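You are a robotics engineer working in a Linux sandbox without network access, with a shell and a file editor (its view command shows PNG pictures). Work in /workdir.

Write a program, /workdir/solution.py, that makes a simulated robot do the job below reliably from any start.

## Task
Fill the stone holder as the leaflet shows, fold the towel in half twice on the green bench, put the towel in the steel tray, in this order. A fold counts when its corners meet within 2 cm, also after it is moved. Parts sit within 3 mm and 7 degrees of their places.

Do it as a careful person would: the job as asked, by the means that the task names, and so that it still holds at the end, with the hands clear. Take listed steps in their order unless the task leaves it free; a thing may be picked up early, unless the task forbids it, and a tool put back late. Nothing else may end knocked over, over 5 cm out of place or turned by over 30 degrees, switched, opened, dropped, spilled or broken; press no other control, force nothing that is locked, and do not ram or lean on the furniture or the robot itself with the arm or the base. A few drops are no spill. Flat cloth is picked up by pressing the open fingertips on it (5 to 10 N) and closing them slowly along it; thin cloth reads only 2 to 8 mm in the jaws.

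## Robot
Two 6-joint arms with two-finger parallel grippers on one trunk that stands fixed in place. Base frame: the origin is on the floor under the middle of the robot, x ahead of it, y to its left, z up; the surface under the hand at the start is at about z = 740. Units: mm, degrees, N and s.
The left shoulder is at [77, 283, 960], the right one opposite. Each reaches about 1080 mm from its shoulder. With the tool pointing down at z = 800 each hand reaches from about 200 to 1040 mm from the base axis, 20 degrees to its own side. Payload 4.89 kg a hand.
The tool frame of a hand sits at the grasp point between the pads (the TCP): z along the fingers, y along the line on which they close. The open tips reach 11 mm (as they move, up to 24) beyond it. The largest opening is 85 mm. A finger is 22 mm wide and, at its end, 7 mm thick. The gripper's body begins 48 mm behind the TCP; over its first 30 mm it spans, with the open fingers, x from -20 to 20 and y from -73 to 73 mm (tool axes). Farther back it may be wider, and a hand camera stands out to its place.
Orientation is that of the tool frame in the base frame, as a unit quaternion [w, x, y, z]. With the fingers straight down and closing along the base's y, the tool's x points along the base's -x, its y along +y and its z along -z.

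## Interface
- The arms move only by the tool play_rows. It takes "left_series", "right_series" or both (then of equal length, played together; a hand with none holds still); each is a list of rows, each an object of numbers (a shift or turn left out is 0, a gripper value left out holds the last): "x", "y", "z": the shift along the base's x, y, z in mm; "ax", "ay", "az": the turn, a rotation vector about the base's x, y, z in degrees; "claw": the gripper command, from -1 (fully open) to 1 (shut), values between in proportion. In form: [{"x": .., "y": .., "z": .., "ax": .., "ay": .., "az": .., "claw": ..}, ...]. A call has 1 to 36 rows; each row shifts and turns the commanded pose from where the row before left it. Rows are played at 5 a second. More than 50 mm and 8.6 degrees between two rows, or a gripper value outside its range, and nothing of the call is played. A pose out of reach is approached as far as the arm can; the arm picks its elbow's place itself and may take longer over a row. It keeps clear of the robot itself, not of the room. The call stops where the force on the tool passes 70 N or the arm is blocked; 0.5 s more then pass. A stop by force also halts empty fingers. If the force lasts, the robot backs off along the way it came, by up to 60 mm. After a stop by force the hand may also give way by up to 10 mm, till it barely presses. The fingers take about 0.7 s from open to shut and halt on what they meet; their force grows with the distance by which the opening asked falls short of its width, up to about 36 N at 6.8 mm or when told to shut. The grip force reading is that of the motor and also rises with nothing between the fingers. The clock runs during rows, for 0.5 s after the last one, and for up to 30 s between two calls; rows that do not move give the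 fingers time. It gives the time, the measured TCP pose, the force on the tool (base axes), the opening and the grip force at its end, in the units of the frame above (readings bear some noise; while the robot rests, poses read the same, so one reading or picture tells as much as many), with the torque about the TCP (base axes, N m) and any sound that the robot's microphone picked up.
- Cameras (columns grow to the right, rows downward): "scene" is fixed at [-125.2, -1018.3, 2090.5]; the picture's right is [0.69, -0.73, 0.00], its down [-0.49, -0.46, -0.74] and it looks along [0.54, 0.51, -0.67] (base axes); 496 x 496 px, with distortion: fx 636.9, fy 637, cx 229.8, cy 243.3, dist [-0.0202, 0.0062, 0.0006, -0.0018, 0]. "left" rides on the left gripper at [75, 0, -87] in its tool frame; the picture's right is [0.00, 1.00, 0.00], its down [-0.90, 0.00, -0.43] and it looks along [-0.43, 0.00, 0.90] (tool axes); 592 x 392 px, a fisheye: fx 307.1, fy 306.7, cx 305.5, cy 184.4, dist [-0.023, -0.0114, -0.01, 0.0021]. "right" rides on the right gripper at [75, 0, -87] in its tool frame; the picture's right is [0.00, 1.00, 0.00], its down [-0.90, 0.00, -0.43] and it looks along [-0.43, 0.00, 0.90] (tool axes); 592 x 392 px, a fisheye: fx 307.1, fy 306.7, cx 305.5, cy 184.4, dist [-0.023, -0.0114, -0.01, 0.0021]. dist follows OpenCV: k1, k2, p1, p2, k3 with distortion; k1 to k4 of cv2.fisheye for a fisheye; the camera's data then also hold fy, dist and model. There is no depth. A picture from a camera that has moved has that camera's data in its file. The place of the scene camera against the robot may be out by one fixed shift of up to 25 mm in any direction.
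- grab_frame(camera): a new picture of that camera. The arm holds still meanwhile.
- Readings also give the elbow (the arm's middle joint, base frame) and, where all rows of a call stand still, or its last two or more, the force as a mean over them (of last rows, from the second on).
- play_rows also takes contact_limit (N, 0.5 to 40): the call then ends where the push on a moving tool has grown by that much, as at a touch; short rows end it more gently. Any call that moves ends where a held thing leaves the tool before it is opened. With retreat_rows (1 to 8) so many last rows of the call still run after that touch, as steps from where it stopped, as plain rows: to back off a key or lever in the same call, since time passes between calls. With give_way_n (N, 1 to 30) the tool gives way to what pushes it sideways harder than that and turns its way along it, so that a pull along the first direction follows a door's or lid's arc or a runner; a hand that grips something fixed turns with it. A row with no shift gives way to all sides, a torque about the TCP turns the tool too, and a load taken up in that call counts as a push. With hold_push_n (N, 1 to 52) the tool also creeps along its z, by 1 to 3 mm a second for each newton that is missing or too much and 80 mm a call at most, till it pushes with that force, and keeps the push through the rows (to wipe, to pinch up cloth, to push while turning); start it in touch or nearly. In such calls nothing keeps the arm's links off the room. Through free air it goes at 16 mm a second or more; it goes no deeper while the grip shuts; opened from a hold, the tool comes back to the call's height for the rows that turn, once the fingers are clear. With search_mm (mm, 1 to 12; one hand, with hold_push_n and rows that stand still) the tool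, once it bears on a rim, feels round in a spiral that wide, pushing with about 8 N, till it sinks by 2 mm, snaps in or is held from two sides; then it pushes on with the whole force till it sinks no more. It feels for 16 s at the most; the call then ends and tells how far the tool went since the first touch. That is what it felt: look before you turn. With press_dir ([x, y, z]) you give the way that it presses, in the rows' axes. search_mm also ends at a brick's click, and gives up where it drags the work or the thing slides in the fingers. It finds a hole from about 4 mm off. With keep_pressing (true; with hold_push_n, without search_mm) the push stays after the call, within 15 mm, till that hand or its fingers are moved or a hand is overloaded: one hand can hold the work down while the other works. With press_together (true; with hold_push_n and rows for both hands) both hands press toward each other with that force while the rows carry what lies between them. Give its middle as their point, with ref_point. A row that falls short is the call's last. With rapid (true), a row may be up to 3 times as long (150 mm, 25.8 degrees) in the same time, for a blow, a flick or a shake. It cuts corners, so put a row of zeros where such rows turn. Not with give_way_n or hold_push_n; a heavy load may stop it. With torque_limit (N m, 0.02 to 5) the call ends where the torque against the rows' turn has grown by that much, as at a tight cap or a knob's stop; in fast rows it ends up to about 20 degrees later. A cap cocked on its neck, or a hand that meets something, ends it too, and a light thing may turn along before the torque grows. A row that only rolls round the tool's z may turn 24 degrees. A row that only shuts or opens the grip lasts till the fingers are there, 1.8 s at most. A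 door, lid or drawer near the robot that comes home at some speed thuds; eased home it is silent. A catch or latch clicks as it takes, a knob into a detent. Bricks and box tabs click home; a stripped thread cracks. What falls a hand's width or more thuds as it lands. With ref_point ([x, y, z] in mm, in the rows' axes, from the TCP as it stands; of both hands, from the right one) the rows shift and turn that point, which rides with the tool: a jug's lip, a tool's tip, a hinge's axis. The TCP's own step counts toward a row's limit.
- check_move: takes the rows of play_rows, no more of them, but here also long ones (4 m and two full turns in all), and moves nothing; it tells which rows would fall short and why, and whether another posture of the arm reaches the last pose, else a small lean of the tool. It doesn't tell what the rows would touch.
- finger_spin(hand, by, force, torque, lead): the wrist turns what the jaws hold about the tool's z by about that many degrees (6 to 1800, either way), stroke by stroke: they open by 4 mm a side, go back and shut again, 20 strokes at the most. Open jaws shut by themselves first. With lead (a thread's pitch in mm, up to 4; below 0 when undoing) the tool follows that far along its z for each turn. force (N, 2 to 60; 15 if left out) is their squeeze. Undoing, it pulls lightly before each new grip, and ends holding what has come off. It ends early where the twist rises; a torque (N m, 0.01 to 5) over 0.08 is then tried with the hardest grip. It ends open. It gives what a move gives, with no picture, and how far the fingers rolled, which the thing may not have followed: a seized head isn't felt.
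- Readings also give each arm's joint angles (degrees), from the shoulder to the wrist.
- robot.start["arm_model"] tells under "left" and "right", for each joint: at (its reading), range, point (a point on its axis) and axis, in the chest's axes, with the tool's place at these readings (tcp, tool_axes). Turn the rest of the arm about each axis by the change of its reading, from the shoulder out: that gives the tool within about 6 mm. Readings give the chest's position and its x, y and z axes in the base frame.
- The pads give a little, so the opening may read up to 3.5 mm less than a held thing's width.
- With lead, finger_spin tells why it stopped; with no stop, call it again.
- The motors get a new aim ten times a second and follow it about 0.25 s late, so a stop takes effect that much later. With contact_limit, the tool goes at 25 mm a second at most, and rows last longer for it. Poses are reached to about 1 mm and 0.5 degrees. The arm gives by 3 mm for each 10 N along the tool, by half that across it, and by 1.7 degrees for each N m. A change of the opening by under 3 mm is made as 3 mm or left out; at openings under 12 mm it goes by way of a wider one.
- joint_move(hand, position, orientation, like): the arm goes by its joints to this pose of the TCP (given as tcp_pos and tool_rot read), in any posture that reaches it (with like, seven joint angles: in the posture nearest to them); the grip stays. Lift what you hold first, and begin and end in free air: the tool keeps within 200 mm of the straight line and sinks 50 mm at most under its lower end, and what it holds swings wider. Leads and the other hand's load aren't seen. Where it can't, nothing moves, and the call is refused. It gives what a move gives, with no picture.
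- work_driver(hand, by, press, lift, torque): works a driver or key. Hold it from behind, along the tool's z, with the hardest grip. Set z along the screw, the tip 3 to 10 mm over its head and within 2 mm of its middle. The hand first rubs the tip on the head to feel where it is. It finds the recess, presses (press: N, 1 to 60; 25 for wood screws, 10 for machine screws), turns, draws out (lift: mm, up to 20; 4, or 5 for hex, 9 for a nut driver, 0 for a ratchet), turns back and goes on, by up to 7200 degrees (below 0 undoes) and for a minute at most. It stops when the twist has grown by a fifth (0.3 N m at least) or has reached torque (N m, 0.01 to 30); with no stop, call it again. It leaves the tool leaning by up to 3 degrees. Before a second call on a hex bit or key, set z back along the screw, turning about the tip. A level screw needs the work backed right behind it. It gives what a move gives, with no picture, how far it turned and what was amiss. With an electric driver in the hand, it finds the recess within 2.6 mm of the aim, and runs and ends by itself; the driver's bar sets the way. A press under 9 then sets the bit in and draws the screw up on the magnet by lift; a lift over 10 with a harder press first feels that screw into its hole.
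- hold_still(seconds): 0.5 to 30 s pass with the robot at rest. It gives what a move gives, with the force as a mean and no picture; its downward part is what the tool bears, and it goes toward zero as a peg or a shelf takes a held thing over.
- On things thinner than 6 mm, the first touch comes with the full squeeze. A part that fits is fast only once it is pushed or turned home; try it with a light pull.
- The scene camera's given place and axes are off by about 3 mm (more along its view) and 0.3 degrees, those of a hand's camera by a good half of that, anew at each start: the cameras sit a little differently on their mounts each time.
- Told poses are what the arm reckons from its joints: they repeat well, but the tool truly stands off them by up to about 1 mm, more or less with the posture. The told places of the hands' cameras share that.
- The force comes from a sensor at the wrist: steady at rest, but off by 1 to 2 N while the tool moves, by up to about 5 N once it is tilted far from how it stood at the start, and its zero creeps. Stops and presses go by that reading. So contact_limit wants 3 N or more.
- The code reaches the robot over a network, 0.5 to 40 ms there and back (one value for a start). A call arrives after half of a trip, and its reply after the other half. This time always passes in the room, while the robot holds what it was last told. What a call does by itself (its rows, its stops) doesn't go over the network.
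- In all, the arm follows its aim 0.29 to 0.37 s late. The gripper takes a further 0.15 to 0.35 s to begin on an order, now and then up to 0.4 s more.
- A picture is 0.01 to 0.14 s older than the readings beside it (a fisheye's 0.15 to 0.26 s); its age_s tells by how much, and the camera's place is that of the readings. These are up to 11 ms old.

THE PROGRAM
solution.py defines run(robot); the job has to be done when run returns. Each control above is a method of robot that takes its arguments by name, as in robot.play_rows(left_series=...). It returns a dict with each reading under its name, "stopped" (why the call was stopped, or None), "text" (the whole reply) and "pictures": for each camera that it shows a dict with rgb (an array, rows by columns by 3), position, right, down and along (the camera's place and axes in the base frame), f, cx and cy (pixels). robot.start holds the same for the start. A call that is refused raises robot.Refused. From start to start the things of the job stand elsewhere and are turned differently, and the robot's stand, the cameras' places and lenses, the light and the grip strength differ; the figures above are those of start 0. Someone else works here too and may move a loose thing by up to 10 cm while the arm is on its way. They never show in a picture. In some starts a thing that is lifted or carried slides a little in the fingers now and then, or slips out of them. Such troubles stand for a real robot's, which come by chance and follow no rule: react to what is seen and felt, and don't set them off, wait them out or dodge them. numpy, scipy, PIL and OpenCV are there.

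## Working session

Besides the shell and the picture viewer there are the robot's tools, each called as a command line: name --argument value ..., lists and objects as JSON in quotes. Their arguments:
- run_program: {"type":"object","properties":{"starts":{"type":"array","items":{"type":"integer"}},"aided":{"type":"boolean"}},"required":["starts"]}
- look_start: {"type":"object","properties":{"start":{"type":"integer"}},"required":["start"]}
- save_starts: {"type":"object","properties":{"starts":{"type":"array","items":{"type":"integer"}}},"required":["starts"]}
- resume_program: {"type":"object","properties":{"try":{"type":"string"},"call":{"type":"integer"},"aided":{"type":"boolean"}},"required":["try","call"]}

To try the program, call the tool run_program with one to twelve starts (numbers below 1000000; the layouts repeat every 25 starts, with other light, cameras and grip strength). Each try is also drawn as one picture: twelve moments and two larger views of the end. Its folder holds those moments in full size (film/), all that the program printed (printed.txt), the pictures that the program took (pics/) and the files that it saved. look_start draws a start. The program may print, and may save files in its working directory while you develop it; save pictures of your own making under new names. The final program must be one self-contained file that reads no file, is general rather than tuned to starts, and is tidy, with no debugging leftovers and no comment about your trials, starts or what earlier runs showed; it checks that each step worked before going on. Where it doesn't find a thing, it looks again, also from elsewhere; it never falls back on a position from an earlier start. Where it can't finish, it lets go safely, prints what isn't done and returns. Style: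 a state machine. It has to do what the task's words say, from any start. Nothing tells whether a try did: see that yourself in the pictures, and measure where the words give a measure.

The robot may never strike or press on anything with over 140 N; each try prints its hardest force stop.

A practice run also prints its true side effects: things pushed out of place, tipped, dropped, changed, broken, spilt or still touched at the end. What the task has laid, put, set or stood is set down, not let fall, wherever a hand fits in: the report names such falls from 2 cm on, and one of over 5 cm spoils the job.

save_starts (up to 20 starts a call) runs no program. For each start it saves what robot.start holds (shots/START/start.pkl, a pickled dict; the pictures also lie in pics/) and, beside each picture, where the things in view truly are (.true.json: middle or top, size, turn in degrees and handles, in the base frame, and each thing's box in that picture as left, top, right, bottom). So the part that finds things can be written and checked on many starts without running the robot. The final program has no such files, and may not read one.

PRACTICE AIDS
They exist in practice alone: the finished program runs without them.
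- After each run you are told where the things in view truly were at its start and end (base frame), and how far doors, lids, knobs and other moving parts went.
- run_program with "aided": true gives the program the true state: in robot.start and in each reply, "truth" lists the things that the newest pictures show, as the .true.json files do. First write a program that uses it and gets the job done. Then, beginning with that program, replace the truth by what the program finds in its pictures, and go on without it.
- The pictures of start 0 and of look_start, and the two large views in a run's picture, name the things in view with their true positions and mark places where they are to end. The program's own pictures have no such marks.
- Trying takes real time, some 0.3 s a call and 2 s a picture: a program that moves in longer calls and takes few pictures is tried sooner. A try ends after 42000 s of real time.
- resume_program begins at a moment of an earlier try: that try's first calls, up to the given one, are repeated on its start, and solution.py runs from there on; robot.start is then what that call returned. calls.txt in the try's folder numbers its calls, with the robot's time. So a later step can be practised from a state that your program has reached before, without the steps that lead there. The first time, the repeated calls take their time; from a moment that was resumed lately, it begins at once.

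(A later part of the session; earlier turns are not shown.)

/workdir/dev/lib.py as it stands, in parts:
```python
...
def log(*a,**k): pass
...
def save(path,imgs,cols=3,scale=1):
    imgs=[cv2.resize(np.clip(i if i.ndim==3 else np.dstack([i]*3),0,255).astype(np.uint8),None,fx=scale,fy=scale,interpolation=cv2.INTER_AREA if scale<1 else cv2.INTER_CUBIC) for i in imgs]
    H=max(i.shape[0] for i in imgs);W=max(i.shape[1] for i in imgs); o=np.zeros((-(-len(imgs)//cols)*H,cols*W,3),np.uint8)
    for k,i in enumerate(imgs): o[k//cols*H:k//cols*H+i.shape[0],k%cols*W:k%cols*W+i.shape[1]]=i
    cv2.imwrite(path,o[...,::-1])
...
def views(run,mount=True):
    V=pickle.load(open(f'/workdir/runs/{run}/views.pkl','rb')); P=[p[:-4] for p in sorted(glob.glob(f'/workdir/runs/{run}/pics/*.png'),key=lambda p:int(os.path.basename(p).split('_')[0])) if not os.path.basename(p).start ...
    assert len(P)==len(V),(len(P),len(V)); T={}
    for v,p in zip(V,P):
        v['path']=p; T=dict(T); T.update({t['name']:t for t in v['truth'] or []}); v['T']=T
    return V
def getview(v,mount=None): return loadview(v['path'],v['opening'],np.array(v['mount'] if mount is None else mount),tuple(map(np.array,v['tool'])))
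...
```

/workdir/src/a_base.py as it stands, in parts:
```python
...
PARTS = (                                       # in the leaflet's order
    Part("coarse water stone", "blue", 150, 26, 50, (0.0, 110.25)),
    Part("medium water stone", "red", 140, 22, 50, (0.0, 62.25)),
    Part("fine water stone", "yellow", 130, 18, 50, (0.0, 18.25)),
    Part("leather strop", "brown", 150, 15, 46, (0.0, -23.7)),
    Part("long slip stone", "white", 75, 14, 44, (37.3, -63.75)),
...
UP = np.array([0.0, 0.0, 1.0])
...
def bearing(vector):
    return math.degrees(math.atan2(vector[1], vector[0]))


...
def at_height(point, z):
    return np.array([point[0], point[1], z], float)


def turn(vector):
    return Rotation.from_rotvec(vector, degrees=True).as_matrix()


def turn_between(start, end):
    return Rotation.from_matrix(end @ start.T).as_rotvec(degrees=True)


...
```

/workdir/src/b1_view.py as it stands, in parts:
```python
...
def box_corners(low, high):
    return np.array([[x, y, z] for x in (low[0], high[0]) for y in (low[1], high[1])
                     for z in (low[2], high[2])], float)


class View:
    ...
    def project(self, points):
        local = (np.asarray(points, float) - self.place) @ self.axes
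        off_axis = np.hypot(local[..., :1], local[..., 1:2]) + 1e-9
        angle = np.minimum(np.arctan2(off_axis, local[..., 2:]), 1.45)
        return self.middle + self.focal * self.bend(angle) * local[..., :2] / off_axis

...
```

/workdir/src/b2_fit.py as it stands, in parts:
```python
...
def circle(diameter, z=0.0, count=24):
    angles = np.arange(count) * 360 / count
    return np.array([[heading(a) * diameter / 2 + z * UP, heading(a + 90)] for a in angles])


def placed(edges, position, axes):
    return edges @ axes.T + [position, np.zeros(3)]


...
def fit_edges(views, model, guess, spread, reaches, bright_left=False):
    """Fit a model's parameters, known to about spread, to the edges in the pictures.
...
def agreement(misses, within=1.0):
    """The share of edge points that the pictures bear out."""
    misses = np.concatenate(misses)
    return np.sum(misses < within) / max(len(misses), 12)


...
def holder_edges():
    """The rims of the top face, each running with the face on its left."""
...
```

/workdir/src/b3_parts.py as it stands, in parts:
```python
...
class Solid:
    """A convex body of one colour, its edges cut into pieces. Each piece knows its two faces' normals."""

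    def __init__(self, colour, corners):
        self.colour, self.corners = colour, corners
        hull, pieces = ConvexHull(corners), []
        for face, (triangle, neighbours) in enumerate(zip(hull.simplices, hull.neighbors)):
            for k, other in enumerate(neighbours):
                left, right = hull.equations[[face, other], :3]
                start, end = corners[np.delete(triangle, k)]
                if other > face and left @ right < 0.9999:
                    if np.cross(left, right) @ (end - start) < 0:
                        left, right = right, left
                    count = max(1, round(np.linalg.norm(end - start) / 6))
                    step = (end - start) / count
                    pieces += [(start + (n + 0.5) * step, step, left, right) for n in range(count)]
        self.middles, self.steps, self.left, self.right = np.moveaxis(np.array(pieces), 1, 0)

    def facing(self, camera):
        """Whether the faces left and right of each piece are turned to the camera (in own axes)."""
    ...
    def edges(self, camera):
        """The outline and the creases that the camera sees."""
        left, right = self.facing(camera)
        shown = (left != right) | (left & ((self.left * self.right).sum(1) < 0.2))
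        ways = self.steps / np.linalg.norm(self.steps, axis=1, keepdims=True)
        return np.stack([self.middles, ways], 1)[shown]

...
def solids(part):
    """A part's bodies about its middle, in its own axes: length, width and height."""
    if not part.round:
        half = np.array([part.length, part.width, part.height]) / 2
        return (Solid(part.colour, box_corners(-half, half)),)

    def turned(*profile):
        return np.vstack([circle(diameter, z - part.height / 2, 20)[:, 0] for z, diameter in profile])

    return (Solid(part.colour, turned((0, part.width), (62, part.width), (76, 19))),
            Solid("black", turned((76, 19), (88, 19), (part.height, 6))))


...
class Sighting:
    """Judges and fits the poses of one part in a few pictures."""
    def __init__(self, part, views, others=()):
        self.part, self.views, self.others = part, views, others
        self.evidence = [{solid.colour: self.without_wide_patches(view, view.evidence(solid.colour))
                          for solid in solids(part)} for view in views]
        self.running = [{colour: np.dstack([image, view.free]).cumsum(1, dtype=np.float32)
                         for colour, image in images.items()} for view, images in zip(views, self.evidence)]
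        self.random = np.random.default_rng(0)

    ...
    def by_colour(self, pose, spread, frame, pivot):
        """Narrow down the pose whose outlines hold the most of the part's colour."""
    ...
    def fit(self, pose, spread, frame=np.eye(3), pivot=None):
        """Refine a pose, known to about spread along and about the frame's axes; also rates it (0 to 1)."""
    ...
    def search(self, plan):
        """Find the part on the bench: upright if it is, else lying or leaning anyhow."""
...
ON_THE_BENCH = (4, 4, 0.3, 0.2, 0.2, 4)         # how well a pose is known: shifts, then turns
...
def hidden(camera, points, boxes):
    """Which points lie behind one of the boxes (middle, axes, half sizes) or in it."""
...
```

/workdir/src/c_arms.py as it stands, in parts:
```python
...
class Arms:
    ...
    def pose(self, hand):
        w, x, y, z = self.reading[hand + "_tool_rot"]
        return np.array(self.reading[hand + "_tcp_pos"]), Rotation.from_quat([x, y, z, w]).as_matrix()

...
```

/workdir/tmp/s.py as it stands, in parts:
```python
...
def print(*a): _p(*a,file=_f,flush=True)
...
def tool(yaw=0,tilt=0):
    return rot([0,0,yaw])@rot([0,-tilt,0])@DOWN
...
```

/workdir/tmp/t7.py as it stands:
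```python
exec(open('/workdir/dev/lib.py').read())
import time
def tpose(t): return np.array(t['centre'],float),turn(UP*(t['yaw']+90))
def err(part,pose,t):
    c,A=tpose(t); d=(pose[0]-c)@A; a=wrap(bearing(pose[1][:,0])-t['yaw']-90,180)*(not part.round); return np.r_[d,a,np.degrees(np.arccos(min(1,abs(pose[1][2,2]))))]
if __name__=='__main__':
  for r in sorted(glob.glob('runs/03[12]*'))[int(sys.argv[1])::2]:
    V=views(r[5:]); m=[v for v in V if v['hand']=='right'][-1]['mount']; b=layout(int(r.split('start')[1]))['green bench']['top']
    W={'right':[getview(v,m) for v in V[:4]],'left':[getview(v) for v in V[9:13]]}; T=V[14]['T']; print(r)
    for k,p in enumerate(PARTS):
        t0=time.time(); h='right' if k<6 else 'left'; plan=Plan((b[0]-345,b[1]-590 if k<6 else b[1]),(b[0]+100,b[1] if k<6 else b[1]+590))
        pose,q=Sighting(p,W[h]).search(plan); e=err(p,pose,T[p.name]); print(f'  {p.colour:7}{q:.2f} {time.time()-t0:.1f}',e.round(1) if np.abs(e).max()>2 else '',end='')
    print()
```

View /workdir/tmp/s.png

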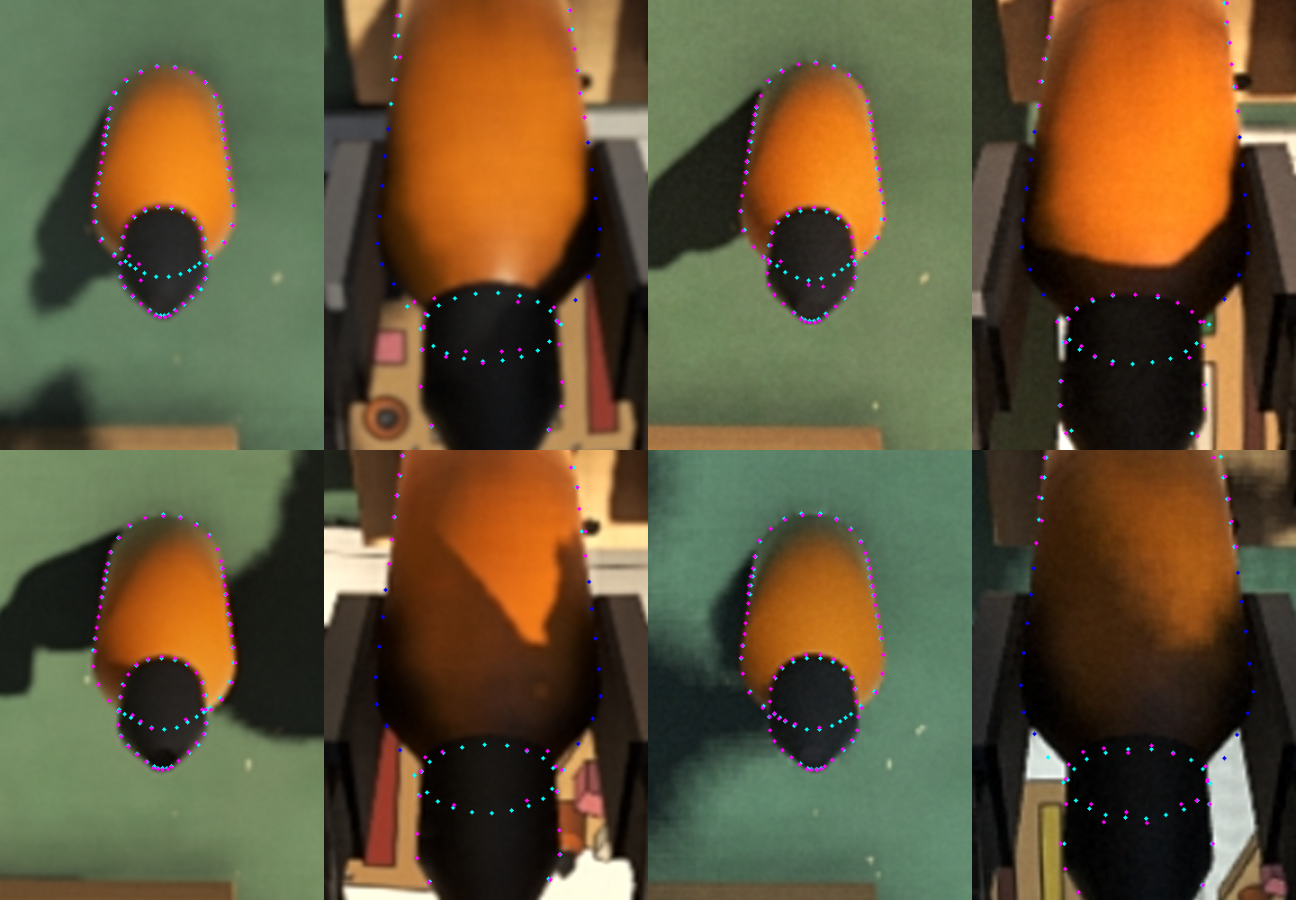

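```bash
cd /workdir; python3 - <<'E'
p='/workdir/src/b3_parts.py'; s=open(p).read()
s=s.replace("def __init__(self, colour, corners):","def __init__(self, colour, corners, bare_below=np.inf):")
s=s.replace('''np.moveaxis(np.array(pieces), 1, 0)
''','''np.moveaxis(np.array(pieces), 1, 0)
        self.bare = self.middles[:, 2] < bare_below
''')
s=s.replace("return np.stack([self.middles, ways], 1)[shown]","return np.stack([self.middles, ways], 1)[shown & self.bare]")
s=s.replace('''(76, 19))),
            Solid("black", turned((76, 19), (88, 19), (part.height, 6))))''','''(75.5, 19)), bare_below=25),
            Solid("black", turned((75.5, 19), (88, 19), (part.height, 6)), bare_below=49))''')
open(p,'w').write(s)
E
cat > tmp/t10.py <<'E'
exec(open('/workdir/tmp/t7.py').read().split("if __name__")[0])
import re
def holder_in(w,h,others):
    rims=holder_edges(); rims=rims[~hidden(w.place,placed(rims,at_height(h,768),turn(h[2]*UP))[:,0],others)]
    def model(view,now):
        e=placed(rims,at_height(now,768),turn(now[2]*UP)); e[:,0]+=.35*np.linalg.norm(e[:,0]-view.place,axis=1,keepdims=True)/307*np.cross(e[:,1],UP); return e
    f,m=fit_edges([w],model,h[:3],(.5,.5,.2),(2.5,1.5),True); return f,agreement(m)
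for r in sorted(glob.glob('runs/03[12]*'))[int(sys.argv[1])::2]:
    V=views(r[5:]); L=open(r+'/log.txt').read(); h=np.array(re.search(r'measured \[(.*?)\]',L)[1].split(),float)[:4]; print(r); ins=dict(re.findall(r'INSERT (\w+) ([\d.]+)',L)); done=[]
    for p in PARTS:
        a=[v for v in V if v['tag']=='above '+p.colour and v['hand']=='right']; s=[v for v in V if v['tag']=='astride '+p.colour and v['hand']=='right']; o=[v for v in V if v['tag']=='over '+p.colour]; c=[v for v in V if v['tag']=='carried '+p.colour]
        if not o: continue
        t=a[0]['T'][p.name]; P,q1=Sighting(p,[getview(a[0])]).fit(tpose(t),ON_THE_BENCH); e=err(p,P,t)
        tp,tR=map(np.array,s[0]['tool']); A=turn(UP*(bearing(tR[:,0])-180)); d=tR.T@(P[0]-tp); d[1]=0; d=tR.T@(at_height(tp+tR@d,740+p.height/2)-tp); Al=tR.T@A; out=[]
        for v in (c[0],o[0]):
            w=getview(v); g=(w.tool[0]+w.tool[1]@d,w.tool[1]@Al); Q,q=Sighting(p,[w]).fit(g,(3,.3,3,.2,2.5,.2),g[1],w.tool[0]+w.tool[1][:,2]*12)
            out.append(np.r_[(Q[0]-g[0])@g[1],turn_between(g[1],Q[1])@g[1],q])
        half=np.array([p.length,p.width,p.height])/2; hh,qh=holder_in(w,h,done+[(*Q,half+1.5)]); pk=at_height(hh,748)+turn(hh[2]*UP)@[*p.pocket,0]; done.append((pk+UP*half[2],np.eye(3),half+1.5))
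        low=(Q[0]+box_corners(-half,half*[1,1,-1])@Q[1].T)-(pk+box_corners(-half,half*[1,1,-1])@turn(hh[2]*UP).T)
        if float(ins[p.colour])>749 or np.abs(low[:,:2]).max()>1.2 or min(q1,q)<.55 or int(sys.argv[2]): print(f' {p.colour:6} {q1:.2f}',e[[0,1,3]].round(1),out[0][[0,2,4,6]].round(1),out[1].round(1),'H',(hh-h[:3]).round(1),round(qh,1),'x %.1f y %.1f %.1f'%(low[:,0].mean(),low[:,1].min(),low[:,1].max()),ins[p.colour])
E
export OMP_NUM_THREADS=1 OPENBLAS_NUM_THREADS=1; (python3 tmp/t10.py 0 0 > tmp/o0 2>&1 & python3 tmp/t10.py 1 0 > tmp/o1 2>&1; wait); cat tmp/o0 tmp/o1
```

```text
runs/031_start0
 blue   0.59 [ 0.3 -1.2  0.1] [ 1.2 -3.  -0.   0.8] [ 1.2 -0.4 -2.5 -0.1  0.7 -0.1  0.9] H [-0.3  0.8 -0. ] 0.9 x 1.8 y -2.0 -0.6 763.37
 yellow 0.71 [ 0.3 -1.8  0.1] [ 0.8 -2.1 -2.4  0.8] [ 0.4 -0.6 -2.1 -0.2 -1.9  0.3  0.9] H [-0.5  0.2  0.1] 0.8 x 2.3 y -1.4 -0.8 747.79
 brown  0.83 [ 2.  -0.8 -0.5] [-0.8 -1.6 -0.   0.9] [-1.1 -0.5 -2.  -0.2 -0.7 -0.1  0.9] H [-0.3  0.6  0. ] 0.8 x 1.1 y -1.6 -1.1 747.82
 white  0.86 [-0.6  0.3  0.5] [ 2.4 -2.   0.1  0.8] [ 2.3 -0.5 -2.  -0.3  0.5  0.3  0.7] H [-0.4  0.5  0. ] 0.6 x 2.4 y -0.9 -0.6 747.82
 green  0.74 [ 1.9  0.8 -0.5] [ 4.3 -2.8  1.   1. ] [-2.5  0.5  1.2  0.   1.9 -0.1  0.7] H [-0.7  0.3  0.1] 0.8 x -4.9 y -0.4 -0.3 747.8
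 black  0.74 [-0.5  1.4 -0.4] [ 3.  -2.7  0.2  1. ] [ 1.  -0.3 -1.7  0.   0.8  0.   0.9] H [-0.8 -0.4  0. ] 0.8 x 1.8 y 0.0 0.1 748
 pink   0.53 [ 0.1 -1.5 -0.3] [ 4.  -2.8  0.7  0.9] [ 2.8 -0.5 -2.3 -0.3 -1.1 -0.1  0.9] H [-0.2 -0.   0. ] 0.8 x 3.6 y -1.2 -1.0 748.1
 orange 0.62 [ 0.6 -1.7 -0. ] [-1.3 -1.5 -1.7  0.8] [-0.9 -0.7 -0.4 -0.3 -4.3 -0.1  0.6] H [-0.4 -0.2  0.1] 0.5 x 4.3 y -0.7 -0.4 748.55
runs/032_start105
 red    0.64 [-0.4  1.1 -0.1] [ 2.  -3.7 -1.2  0.9] [ 1.1 -0.5 -4.3 -0.6  0.5  0.2  0.7] H [ 0.3  0.2 -0.1] 0.8 x 1.2 y -1.0 -0.6 748.02
 yellow 0.67 [ 0.9 -1.3  0.3] [-0.6 -2.9 -1.5  0.7] [ 0.2 -0.5 -3.4  0.2 -0.1  0.5  0.7] H [0.2 0.1 0. ] 0.8 x 1.0 y -1.3 -0.1 748.01
 brown  0.81 [-1.9  1.2  0.2] [ 0.2 -2.3  0.1  0.7] [ 1.7 -0.5 -4.5  0.3 -1.2  0.1  0.9] H [-0.1  0.2 -0. ] 0.7 x 4.3 y 0.4 0.4 748.21
 white  0.73 [ 0.9 -1.1  0.5] [ 0.2 -1.5 -0.6  1. ] [ 0.6 -0.9 -1.7 -0.1 -0.8  0.2  0.9] H [-0.  -0.4 -0.1] 0.7 x 1.7 y -0.3 -0.2 747.73
 green  0.69 [-0.7 -1.3  0.2] [ 2.7 -3.  -0.9  1. ] [ 2.6 -0.  -3.1 -0.  -0.9  0.   0.7] H [-0.6 -0.  -0. ] 0.8 x 3.1 y 0.5 0.6 747.82
 black  0.62 [ 0.2 -1.7  0.5] [ 2.3 -2.4  0.   1. ] [ 1.7 -0.6 -2.5 -0.3  0.   0.1  0.8] H [-1.2 -0.4 -0. ] 0.9 x 3.3 y -0.6 -0.5 748.21
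 pink   0.84 [-0.5 -1.3 -0.7] [ 2.1 -2.  -0.2  0.8] [ 4.5 -0.2 -4.6 -0.   1.7  0.   0.8] H [-0.5 -0.6 -0. ] 1.0 x 3.7 y 0.3 0.3 747.62
runs/032_start160
 blue   0.72 [-0.2 -0.5 -0.9] [ 0.7  0.2 -1.3  0.8] [ 1.5  0.  -1.3 -0.4 -1.3 -0.5  0.8] H [ 0.7 -0.4  0. ] 0.9 x 1.5 y -0.1 0.4 748.21
 red    0.76 [ 0.2 -0.1  0.2] [ 0.6 -1.2 -0.2  0.9] [ 1.4 -0.  -2.1 -0.1 -1.1  0.1  0.8] H [ 0.6 -0.6  0.1] 0.9 x 1.5 y 0.8 0.9 760.6
 brown  0.72 [ 3.4 -0.6 -0.1] [-1.6 -4.1 -1.5  0.9] [ -1.4  -0.  -11.7  -0.4   0.8   0.2   0.8] H [ 0.3 -0.3  0. ] 1.0 x 1.8 y 1.2 1.3 752.73
 white  0.95 [0.5 1.  0.3] [ 0.2 -5.7 -1.4  1. ] [ 0.8 -0.6 -6.2  0.  -1.8  0.2  0.7] H [ 0.7 -0.8 -0.1] 0.9 x 1.5 y 0.4 0.6 752.73
 green  0.87 [ 0.7 -1.3  0.2] [ 1.1 -1.7 -0.9  1. ] [ 0.9  0.5 -1.8  0.1 -0.8 -0.1  0.8] H [-0.1 -0.4  0. ] 0.8 x 1.8 y 0.9 1.0 747.91
 pink   0.93 [ 0.2 -0.7 -0.4] [ 2.1 -1.  -0.3  0.8] [ 2.6 -0.  -1.7  0.   0.2 -0.   0.9] H [ 0.1 -0.1  0.2] 0.8 x 2.1 y 0.3 0.3 747.99
runs/032_start217
runs/032_start27
 blue   0.71 [-1.3  0.7  0.4] [ 1.4 -1.7  0.4  0.9] [ 0.4 -0.1 -2.  -0.2  0.2  0.1  0.8] H [0.  0.1 0. ] 0.9 x -1.3 y -0.2 -0.2 762.88
 red    0.80 [-0.5 -0.2  0.2] [ 0.4 -2.3  1.2  0.9] [ 0.6  0.4 -5.  -0.  -1.9 -0.1  0.7] H [-0.4  0.3 -0. ] 0.9 x 1.3 y 0.5 0.6 763.7
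 yellow 0.74 [ 1.  -0.1 -0.4] [ 1.5 -4.8  0.3  0.7] [ 2.5  0.1 -5.   0.  -1.1 -0.1  0.8] H [-0.4 -0.1  0.1] 0.9 x 2.2 y 0.2 0.3 766.21
 brown  0.79 [0.5 0.5 0.5] [ 1.4  0.1 -1.8  0.9] [ 1.7  0.7 -5.5  0.2 -0.4 -0.   0.7] H [-0.3  0.3  0.1] 0.8 x 2.4 y -0.1 0.6 747.72
 white  0.89 [ 1.6 -0.3  0.3] [ 1.4 -1.8 -0.8  0.9] [ 6.1  0.4 -5.3  0.1 -2.8 -0.1  0.9] H [-0.3 -0.2 -0.1] 0.9 x 5.4 y 1.2 1.4 747.8
 black  0.62 [1.7 0.2 1.2] [ 3.3 -2.5  0.8  1. ] [ 1.8  0.1 -2.   0.   0.2 -0.   0.8] H [-1.7 -0.2  0.1] 0.8 x 1.6 y -0.1 -0.1 747.9
 pink   0.79 [ 1.4 -0.1 -0.5] [ 4.6 -3.9  2.5  0.9] [ 3.   0.6 -2.6 -0.3 -1.2  0.2  1. ] H [-0.9 -0.2  0.1] 0.9 x 2.7 y 0.4 0.5 748.11
runs/031_start13
 blue   0.71 [-0.2  0.1  0.6] [ 0.5 -1.  -0.6  0.9] [ 1.7  0.4 -2.5 -0.3 -1.1 -0.   0.9] H [ 0.2  0.1 -0. ] 1.0 x 1.8 y 1.4 1.7 747.99
 red    0.68 [ 0.8 -0.9  0.5] [ 0.9 -1.2 -0.6  0.9] [ 2.2  0.6 -2.8 -0.2 -1.1 -0.1  0.9] H [ 0.2  0.1 -0. ] 1.0 x 2.0 y -0.0 1.1 747.9
 yellow 0.86 [-0.6 -0.2 -0.5] [ 2.5 -6.7  2.5  0.8] [ 2.9  0.5 -4.1  0.1 -1.2 -0.2  0.8] H [ 0. -0.  0.] 1.0 x 3.2 y 0.6 0.7 748.2
 brown  0.81 [ 3.1  0.5 -0.2] [-1.9 -0.8 -1.5  0.9] [-0.3  0.7 -4.5 -0.1 -0.4 -0.2  0.8] H [-0.1  0.   0. ] 1.0 x 3.3 y 1.1 1.4 747.9
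 white  0.93 [-0.5  1.5  0.3] [ 0.9 -1.6 -0.8  0.9] [-5.  -0.   8.6  0.1 -2.4  0.1  0.8] H [-0.1  0.1 -0.1] 1.0 x -4.2 y -0.0 0.2 748.12
 green  0.67 [1.2 0.1 0.1] [-0.7 -0.1 -2.   1. ] [ 0.6  0.8 -2.3 -0.3 -0.9 -0.1  0.8] H [-0.4  0.1  0. ] 0.9 x 2.2 y 0.6 0.6 748
 black  0.64 [ 0.1 -0.6  0.2] [ 2.  -2.3  0.2  1. ] [ 1.1  0.3 -1.8  0.1  0.  -0.   1. ] H [-0.9  0.1  0. ] 0.9 x 1.3 y 0.5 0.7 748.11
 pink   0.77 [-0.4  1.4 -0.6] [ 2.4 -2.2  0.2  0.9] [ 1.8 -0.1 -2.1 -0.   0.4  0.   0.8] H [-0.6  0.   0. ] 1.0 x 2.0 y -1.1 -1.0 748.1
runs/032_start132
 blue   0.63 [-2.3 -1.  -0.5] [-0.6 -3.4 -1.2  0.8] [-0.7  1.1 -2.8 -0.5 -1.1 -0.3  0.9] H [-0.1  0.4 -0. ] 0.9 x 2.2 y 0.8 1.0 748.32
 red    0.73 [ 0.7 -0.2  0.5] [ 1.2 -3.6  0.2  0.8] [ 2.   1.2 -2.3 -0.4 -1.2 -0.1  0.9] H [0.  0.  0.1] 0.9 x 2.3 y 1.1 2.1 747.9
 yellow 0.87 [-0.1  1.2  0.4] [ 2.1 -4.8  1.7  0.6] [ 2.1  0.7 -5.7 -0.1  0.3 -0.5  0.9] H [-0.1 -0.1  0.1] 0.9 x 2.3 y -0.1 1.0 747.83
 brown  0.65 [-0.4  0.7 -0.5] [ 1.7  0.3 -1.9  0.9] [-0.9  0.6  0.2 -0.4  2.6  0.3  0.6] H [-0.2  0.1  0. ] 0.9 x -2.3 y -0.2 0.4 748.13
 white  0.86 [-0.3 -1.6 -0.1] [ 1.1 -2.  -0.6  0.6] [ 3.7  1.  -6.6  0.1  0.7 -0.2  0.9] H [-0.2 -0.3  0. ] 0.8 x 3.5 y 1.6 1.7 748
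 green  0.72 [-0.7  0.7  0.2] [-0.   1.5  4.1  0.9] [ 1.7  0.9 -2.2  0.1 -0.7 -0.2  0.7] H [-0.3  0.  -0. ] 0.8 x 1.6 y 0.9 1.0 747.8
 black  0.64 [-0.5  0.5  0.6] [ 2.1 -2.5  0.3  1. ] [ 0.1  0.8 -0.3  0.1 -0.6 -0.1  0.7] H [-0.8 -0.2 -0. ] 0.9 x 0.6 y 1.4 1.4 747.8
 pink   0.86 [ 0.4 -1.7 -1. ] [ 3.7 -4.9  0.6  0.9] [ 0.6  0.  -1.7  0.  -1.1 -0.   0.8] H [-0.2 -0.4  0. ] 1.0 x 1.2 y 0.7 0.8 749.79
runs/032_start190
 blue   0.69 [-0.3 -0.6  0.3] [ 1.6 -3.7  0.1  0.8] [ 1.6 -0.4 -1.9 -0.  -0.6 -0.1  0.8] H [ 0.6 -0.5  0. ] 0.8 x 1.2 y -0.3 -0.1 748.21
 red    0.81 [ 0.9 -0.8  0.4] [ 0.5 -3.   0.2  0.8] [ 1.5 -0.2 -3.9 -0.1  1.7  0.   0.7] H [ 0.7 -0.5  0.1] 0.9 x 1.4 y 0.0 0.5 748.21
 yellow 0.84 [-1.5  0.7  0. ] [ 0.5 -4.6  0.3  0.7] [ 1.9 -0.4 -2.   0.1 -2.  -0.   0.9] H [ 0.7 -0.2  0.1] 0.9 x 3.5 y -0.6 -0.5 748.11
 white  0.86 [-0.9  0.9  0.4] [ 2.6 -2.7 -1.8  0.7] [ 3.2 -0.2 -5.6  0.   0.5  0.   0.9] H [ 0.8 -0.1 -0.1] 0.8 x 2.6 y 0.2 0.6 748.22
 green  0.69 [ 0.9 -0.7 -0.4] [ 1.3 -1.1 -1.5  0.9] [ 2.6  0.1 -2.3  0.  -0.9 -0.   0.9] H [0.4 0.1 0.3] 0.8 x 3.4 y 0.5 0.7 747.69
 black  0.69 [ 1.1 -0.6  0.8] [ 2.9 -2.2  0.1  1. ] [ 2.   0.2 -2.1  0.   0.6 -0.   0.8] H [-0.3  0.1  0.1] 0.7 x 3.4 y -0.2 -0.1 748.1
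 pink   0.93 [ 0.4 -0.2 -0.3] [ 3.3 -2.8  0.7  1. ] [ 2.6  0.  -2.2 -0.   0.7  0.   0.9] H [-0.2  0.2  0.1] 0.9 x 2.2 y -0.9 -0.8 748.5
runs/032_start248
 blue   0.64 [-1.4  1.1 -0.6] [ 2.8 -1.1  0.2  0.8] [ 3.2  1.1 -2.9 -0.3 -1.  -0.2  0.9] H [ 0.3 -0.2 -0. ] 1.0 x 1.9 y 0.9 0.9 747.91
 red    0.62 [ 0.6  0.9 -0.3] [ 0.6 -1.9 -0.2  0.9] [-1.3 -0.1  3.9 -0.2 -0.8 -0.1  0.8] H [ 0.1  0.1 -0. ] 1.0 x -1.7 y -0.4 0.0 747.89
 yellow 0.75 [-0.1  1.4  0.6] [ 1.7 -4.2  0.3  0.7] [ 2.   1.3 -5.6 -0.   0.8 -0.2  0.8] H [0.2 0.1 0. ] 1.0 x 1.6 y 1.8 2.2 747.82
 white  0.68 [ 0.2 -0.8 -0.5] [ 1.2 -1.6 -0.7  0.6] [-4.5  0.4  9.5 -0.3 -2.8 -0.1  0.6] H [ 0. -0. -0.] 0.9 x -3.7 y 0.6 1.0 747.6
 green  0.56 [ 0.2  1.3 -0. ] [ 1.2 -0.8  2.4  1. ] [ 1.8  0.9 -1.8  0.   0.4 -0.1  0.8] H [-0.2 -0.   0.1] 0.9 x 1.9 y 0.7 1.2 747.83
 black  0.83 [0.5 1.3 0.6] [ 1.2 -0.6  0.2  1. ] [ 1.5  0.9 -0.6  0.1  0.3 -0.1  0.9] H [-0.3  0.3 -0. ] 0.7 x 2.4 y 0.3 0.4 748.19
 pink   0.65 [ 0.2 -1.4  0.2] [ 2.1 -1.8  0.3  0.9] [ 2.3  0.6 -1.9  0.1  0.2 -0.   1. ] H [-0.1 -0.2  0.1] 0.8 x 2.2 y 1.2 1.3 748.13
 orange 0.74 [-1.1  0.4 -0. ] [-1.6  0.7 -2.8  0.7] [-0.8  1.1  0.5  0.  -2.5 -0.   0.5] H [-0.3 -0.1  0. ] 0.9 x 1.2 y 0.6 0.7 747.9
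runs/032_start53
 blue   0.60 [-2.1  0.4 -0.4] [ 2.7 -3.  -0.7  0.8] [ 3.9 -0.2 -2.6 -0.2 -0.9 -0.   0.8] H [-0.2  0.3 -0. ] 1.0 x 2.1 y -0.9 0.0 748.02
 yellow 0.77 [-0.3 -0.5  0.2] [ 1.4 -4.   0.2  0.8] [ 2.5 -0.1 -2.9 -0.  -1.2  0.   0.8] H [-0.3  0.1  0. ] 0.9 x 3.6 y -1.1 -0.6 747.72
 white  0.86 [ 0.3 -0.  -0.1] [ 1.6 -1.6 -0.9  1. ] [ 1.7 -0.3 -2.2 -0.  -1.   0.1  0.7] H [ 0.3  0.3 -0.1] 0.7 x 1.6 y -0.5 -0.5 748.03
 green  0.62 [-1.   0.3 -0.4] [ 1.5 -2.7 -0.8  1. ] [ 1.8  0.3 -2.5  0.1 -0.9 -0.1  0.8] H [-0.3 -0.   0.1] 0.8 x 3.2 y 0.7 0.8 748.11
 black  0.67 [-0.2 -0.1  0.8] [ 3.3 -2.3  2.9  1. ] [ 2.9  0.1 -2.7  0.   2.6 -0.   1. ] H [-0.6 -0.3  0. ] 0.9 x 1.9 y 1.0 1.0 748.03
 pink   0.81 [ 0.  -0.8 -1.1] [ 1.9 -1.7 -0.9  0.6] [ 1.8  0.2 -2.1  0.1 -0.8 -0.   0.9] H [-0.  -0.1 -0. ] 0.9 x 2.6 y 0.9 1.0 748.01
```

```bash
cd /workdir
cat > tmp/t11.py <<'E'
exec(open('/workdir/tmp/t7.py').read().split("if __name__")[0])
I=[]; V=views('031_start13')
for c in('blue','yellow','white','pink'):
    p=[q for q in PARTS if q.colour==c][0]; v=[v for v in V if v['tag']=='astride '+c and v['hand']=='right'][0]
    w=getview(v); pose,q=Sighting(p,[w]).fit(tpose(v['T'][p.name]),(2,2,.01,.01,.01,2)); print(err(p,pose,v['T'][p.name]),q)
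    im=cv2.resize(w.rgb,None,fx=4,fy=4,interpolation=cv2.INTER_CUBIC)*1.3
    E=placed(np.vstack([s.edges((w.place-pose[0])@pose[1]) for s in solids(p)]),*pose)
    for P in w.project(E[:,0]): cv2.circle(im,tuple(np.round(P*4+1.5).astype(int)),2,(0,255,255),-1)
    y={'blue':0,'yellow':0,'white':70,'pink':140}[c]*4; I.append(im[y:y+600,950:1500])
save('tmp/s.png',I,4,.8)
E
python3 tmp/t11.py
```

```text
[-0.26  0.16 -0.    0.68  0.  ] 0.6617647058823529
[-0.1  -0.02 -0.   -0.37  0.  ] 0.7580645161290323
[-1.62  1.62 -0.    0.64  0.  ] 0.6590909090909091
[0.85 1.66 0.01 1.41 0.  ] 0.6097560975609756
```

View /workdir/tmp/s.png

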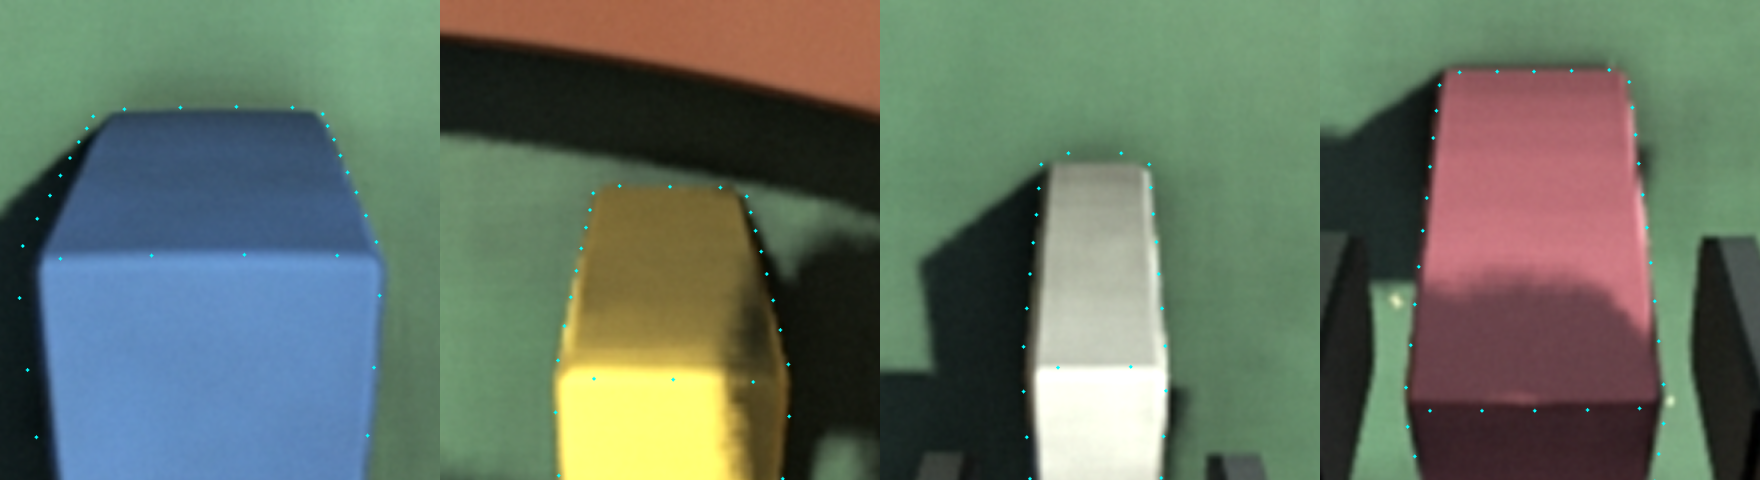

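```bash
cd /workdir; cat > tmp/t12.py <<'E'
exec(open('/workdir/tmp/t7.py').read().split("if __name__")[0])
import re
R=[]
for r in sorted(glob.glob('runs/03[12]*')):
    V=views(r[5:]); L=open(r+'/log.txt').read(); h=np.array(re.search(r'measured \[(.*?)\]',L)[1].split(),float)[:4]; ins=dict(re.findall(r'INSERT (\w+) ([\d.]+)',L))
    for k,p in enumerate(PARTS):
        o=[v for v in V if v['tag']=='over '+p.colour]
        if not o: continue
        t=o[0]['T'][p.name]; d=np.array(t['centre'])-[h[0]+p.pocket[0],h[1]+p.pocket[1],773+p.height/2]
        if abs(d[0])>1.6 or abs(d[2])>1.5 or t['tilt']>1 or float(ins[p.colour])>749: print(r[9:],p.colour,d.round(1),t['tilt'],ins[p.colour])
        if p.round: continue
        v=[v for v in V if v['tag']=='astride '+p.colour and v['hand']=='right'][0]; w=getview(v); t=v['T'][p.name]; c,A=tpose(t)
        if A[:,0]@w.tool[1][:,0]>0: A=A@turn(UP*180)
        half=np.array([p.length,p.width,p.height])/2
        S=Sighting(p,[w]); c,A=S.by_colour((c,A),(1,1,.01,.01,.01,1),np.eye(3),c)
        E=solids(p)[0].edges((w.place-c)@A)
        def model(view,s):
            e=E.copy(); q=e[:,0]; on=np.abs(np.abs(q)-half)<1e-6
            q[:,1]-=np.sign(q[:,1])*on[:,1]*(s[3]*on[:,2]+s[5]*on[:,0]); q[:,2]-=(q[:,2]>0)*on[:,2]*on[:,0]*s[4]
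            return placed(e,c+A@[s[0],s[1],0],turn(UP*s[2])@A)
        s,m=fit_edges([w],model,[0,0,0,.5,1,.5],[1,1,1,.5,1.5,.5],(4,2.5,1.5)); R.append(np.r_[k,s[3:],((c+A@[s[0],s[1],0]-t['centre'])@A)[:2],agreement(m)])
R=np.array(R)
for k in range(8): a=R[R[:,0]==k,1:]; print(PARTS[k].colour,np.median(a,0),a.std(0))
E
python3 tmp/t12.py
```

```text
start0 blue [-0.2  0.6  0. ] 0 763.37
start132 pink [ 0.6  0.1 -2. ] 0 749.79
start160 red [-0.3  0.2  0. ] 0 760.6
start160 brown [ 0.7  1.1 -4. ] 0 752.73
start160 white [ 0.4  0.2 -5. ] 1 752.73
start27 blue [-0.9  0.8  0. ] 0 762.88
start27 red [0.1 0.8 0. ] 0 763.7
start27 yellow [-0.9 -0.2  0. ] 0 766.21
blue [0.54 1.01 0.78 0.07 0.34 0.84] [0.22 0.27 0.12 0.41 0.59 0.06]
red [0.57 0.99 0.66 0.   0.15 0.82] [0.13 1.08 0.18 0.44 0.95 0.04]
yellow [ 0.31  0.98  0.49 -0.16 -0.2   0.87] [0.1  0.65 0.3  0.85 0.95 0.06]
brown [ 0.27  1.    0.29  0.84 -0.21  0.87] [0.17 0.98 0.31 1.46 0.6  0.06]
white [0.35 1.42 0.35 0.23 0.4  0.84] [0.18 0.65 0.2  0.68 0.9  0.05]
green [ 0.41  0.98  0.31  0.22 -0.72  0.85] [0.11 0.41 0.19 0.78 1.09 0.05]
black [ 0.32  0.97  0.39  0.56 -0.01  0.84] [0.12 0.37 0.26 0.87 0.87 0.07]
pink [0.49 0.92 0.36 0.81 0.5  0.83] [0.17 0.58 0.19 1.06 0.98 0.06]
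```

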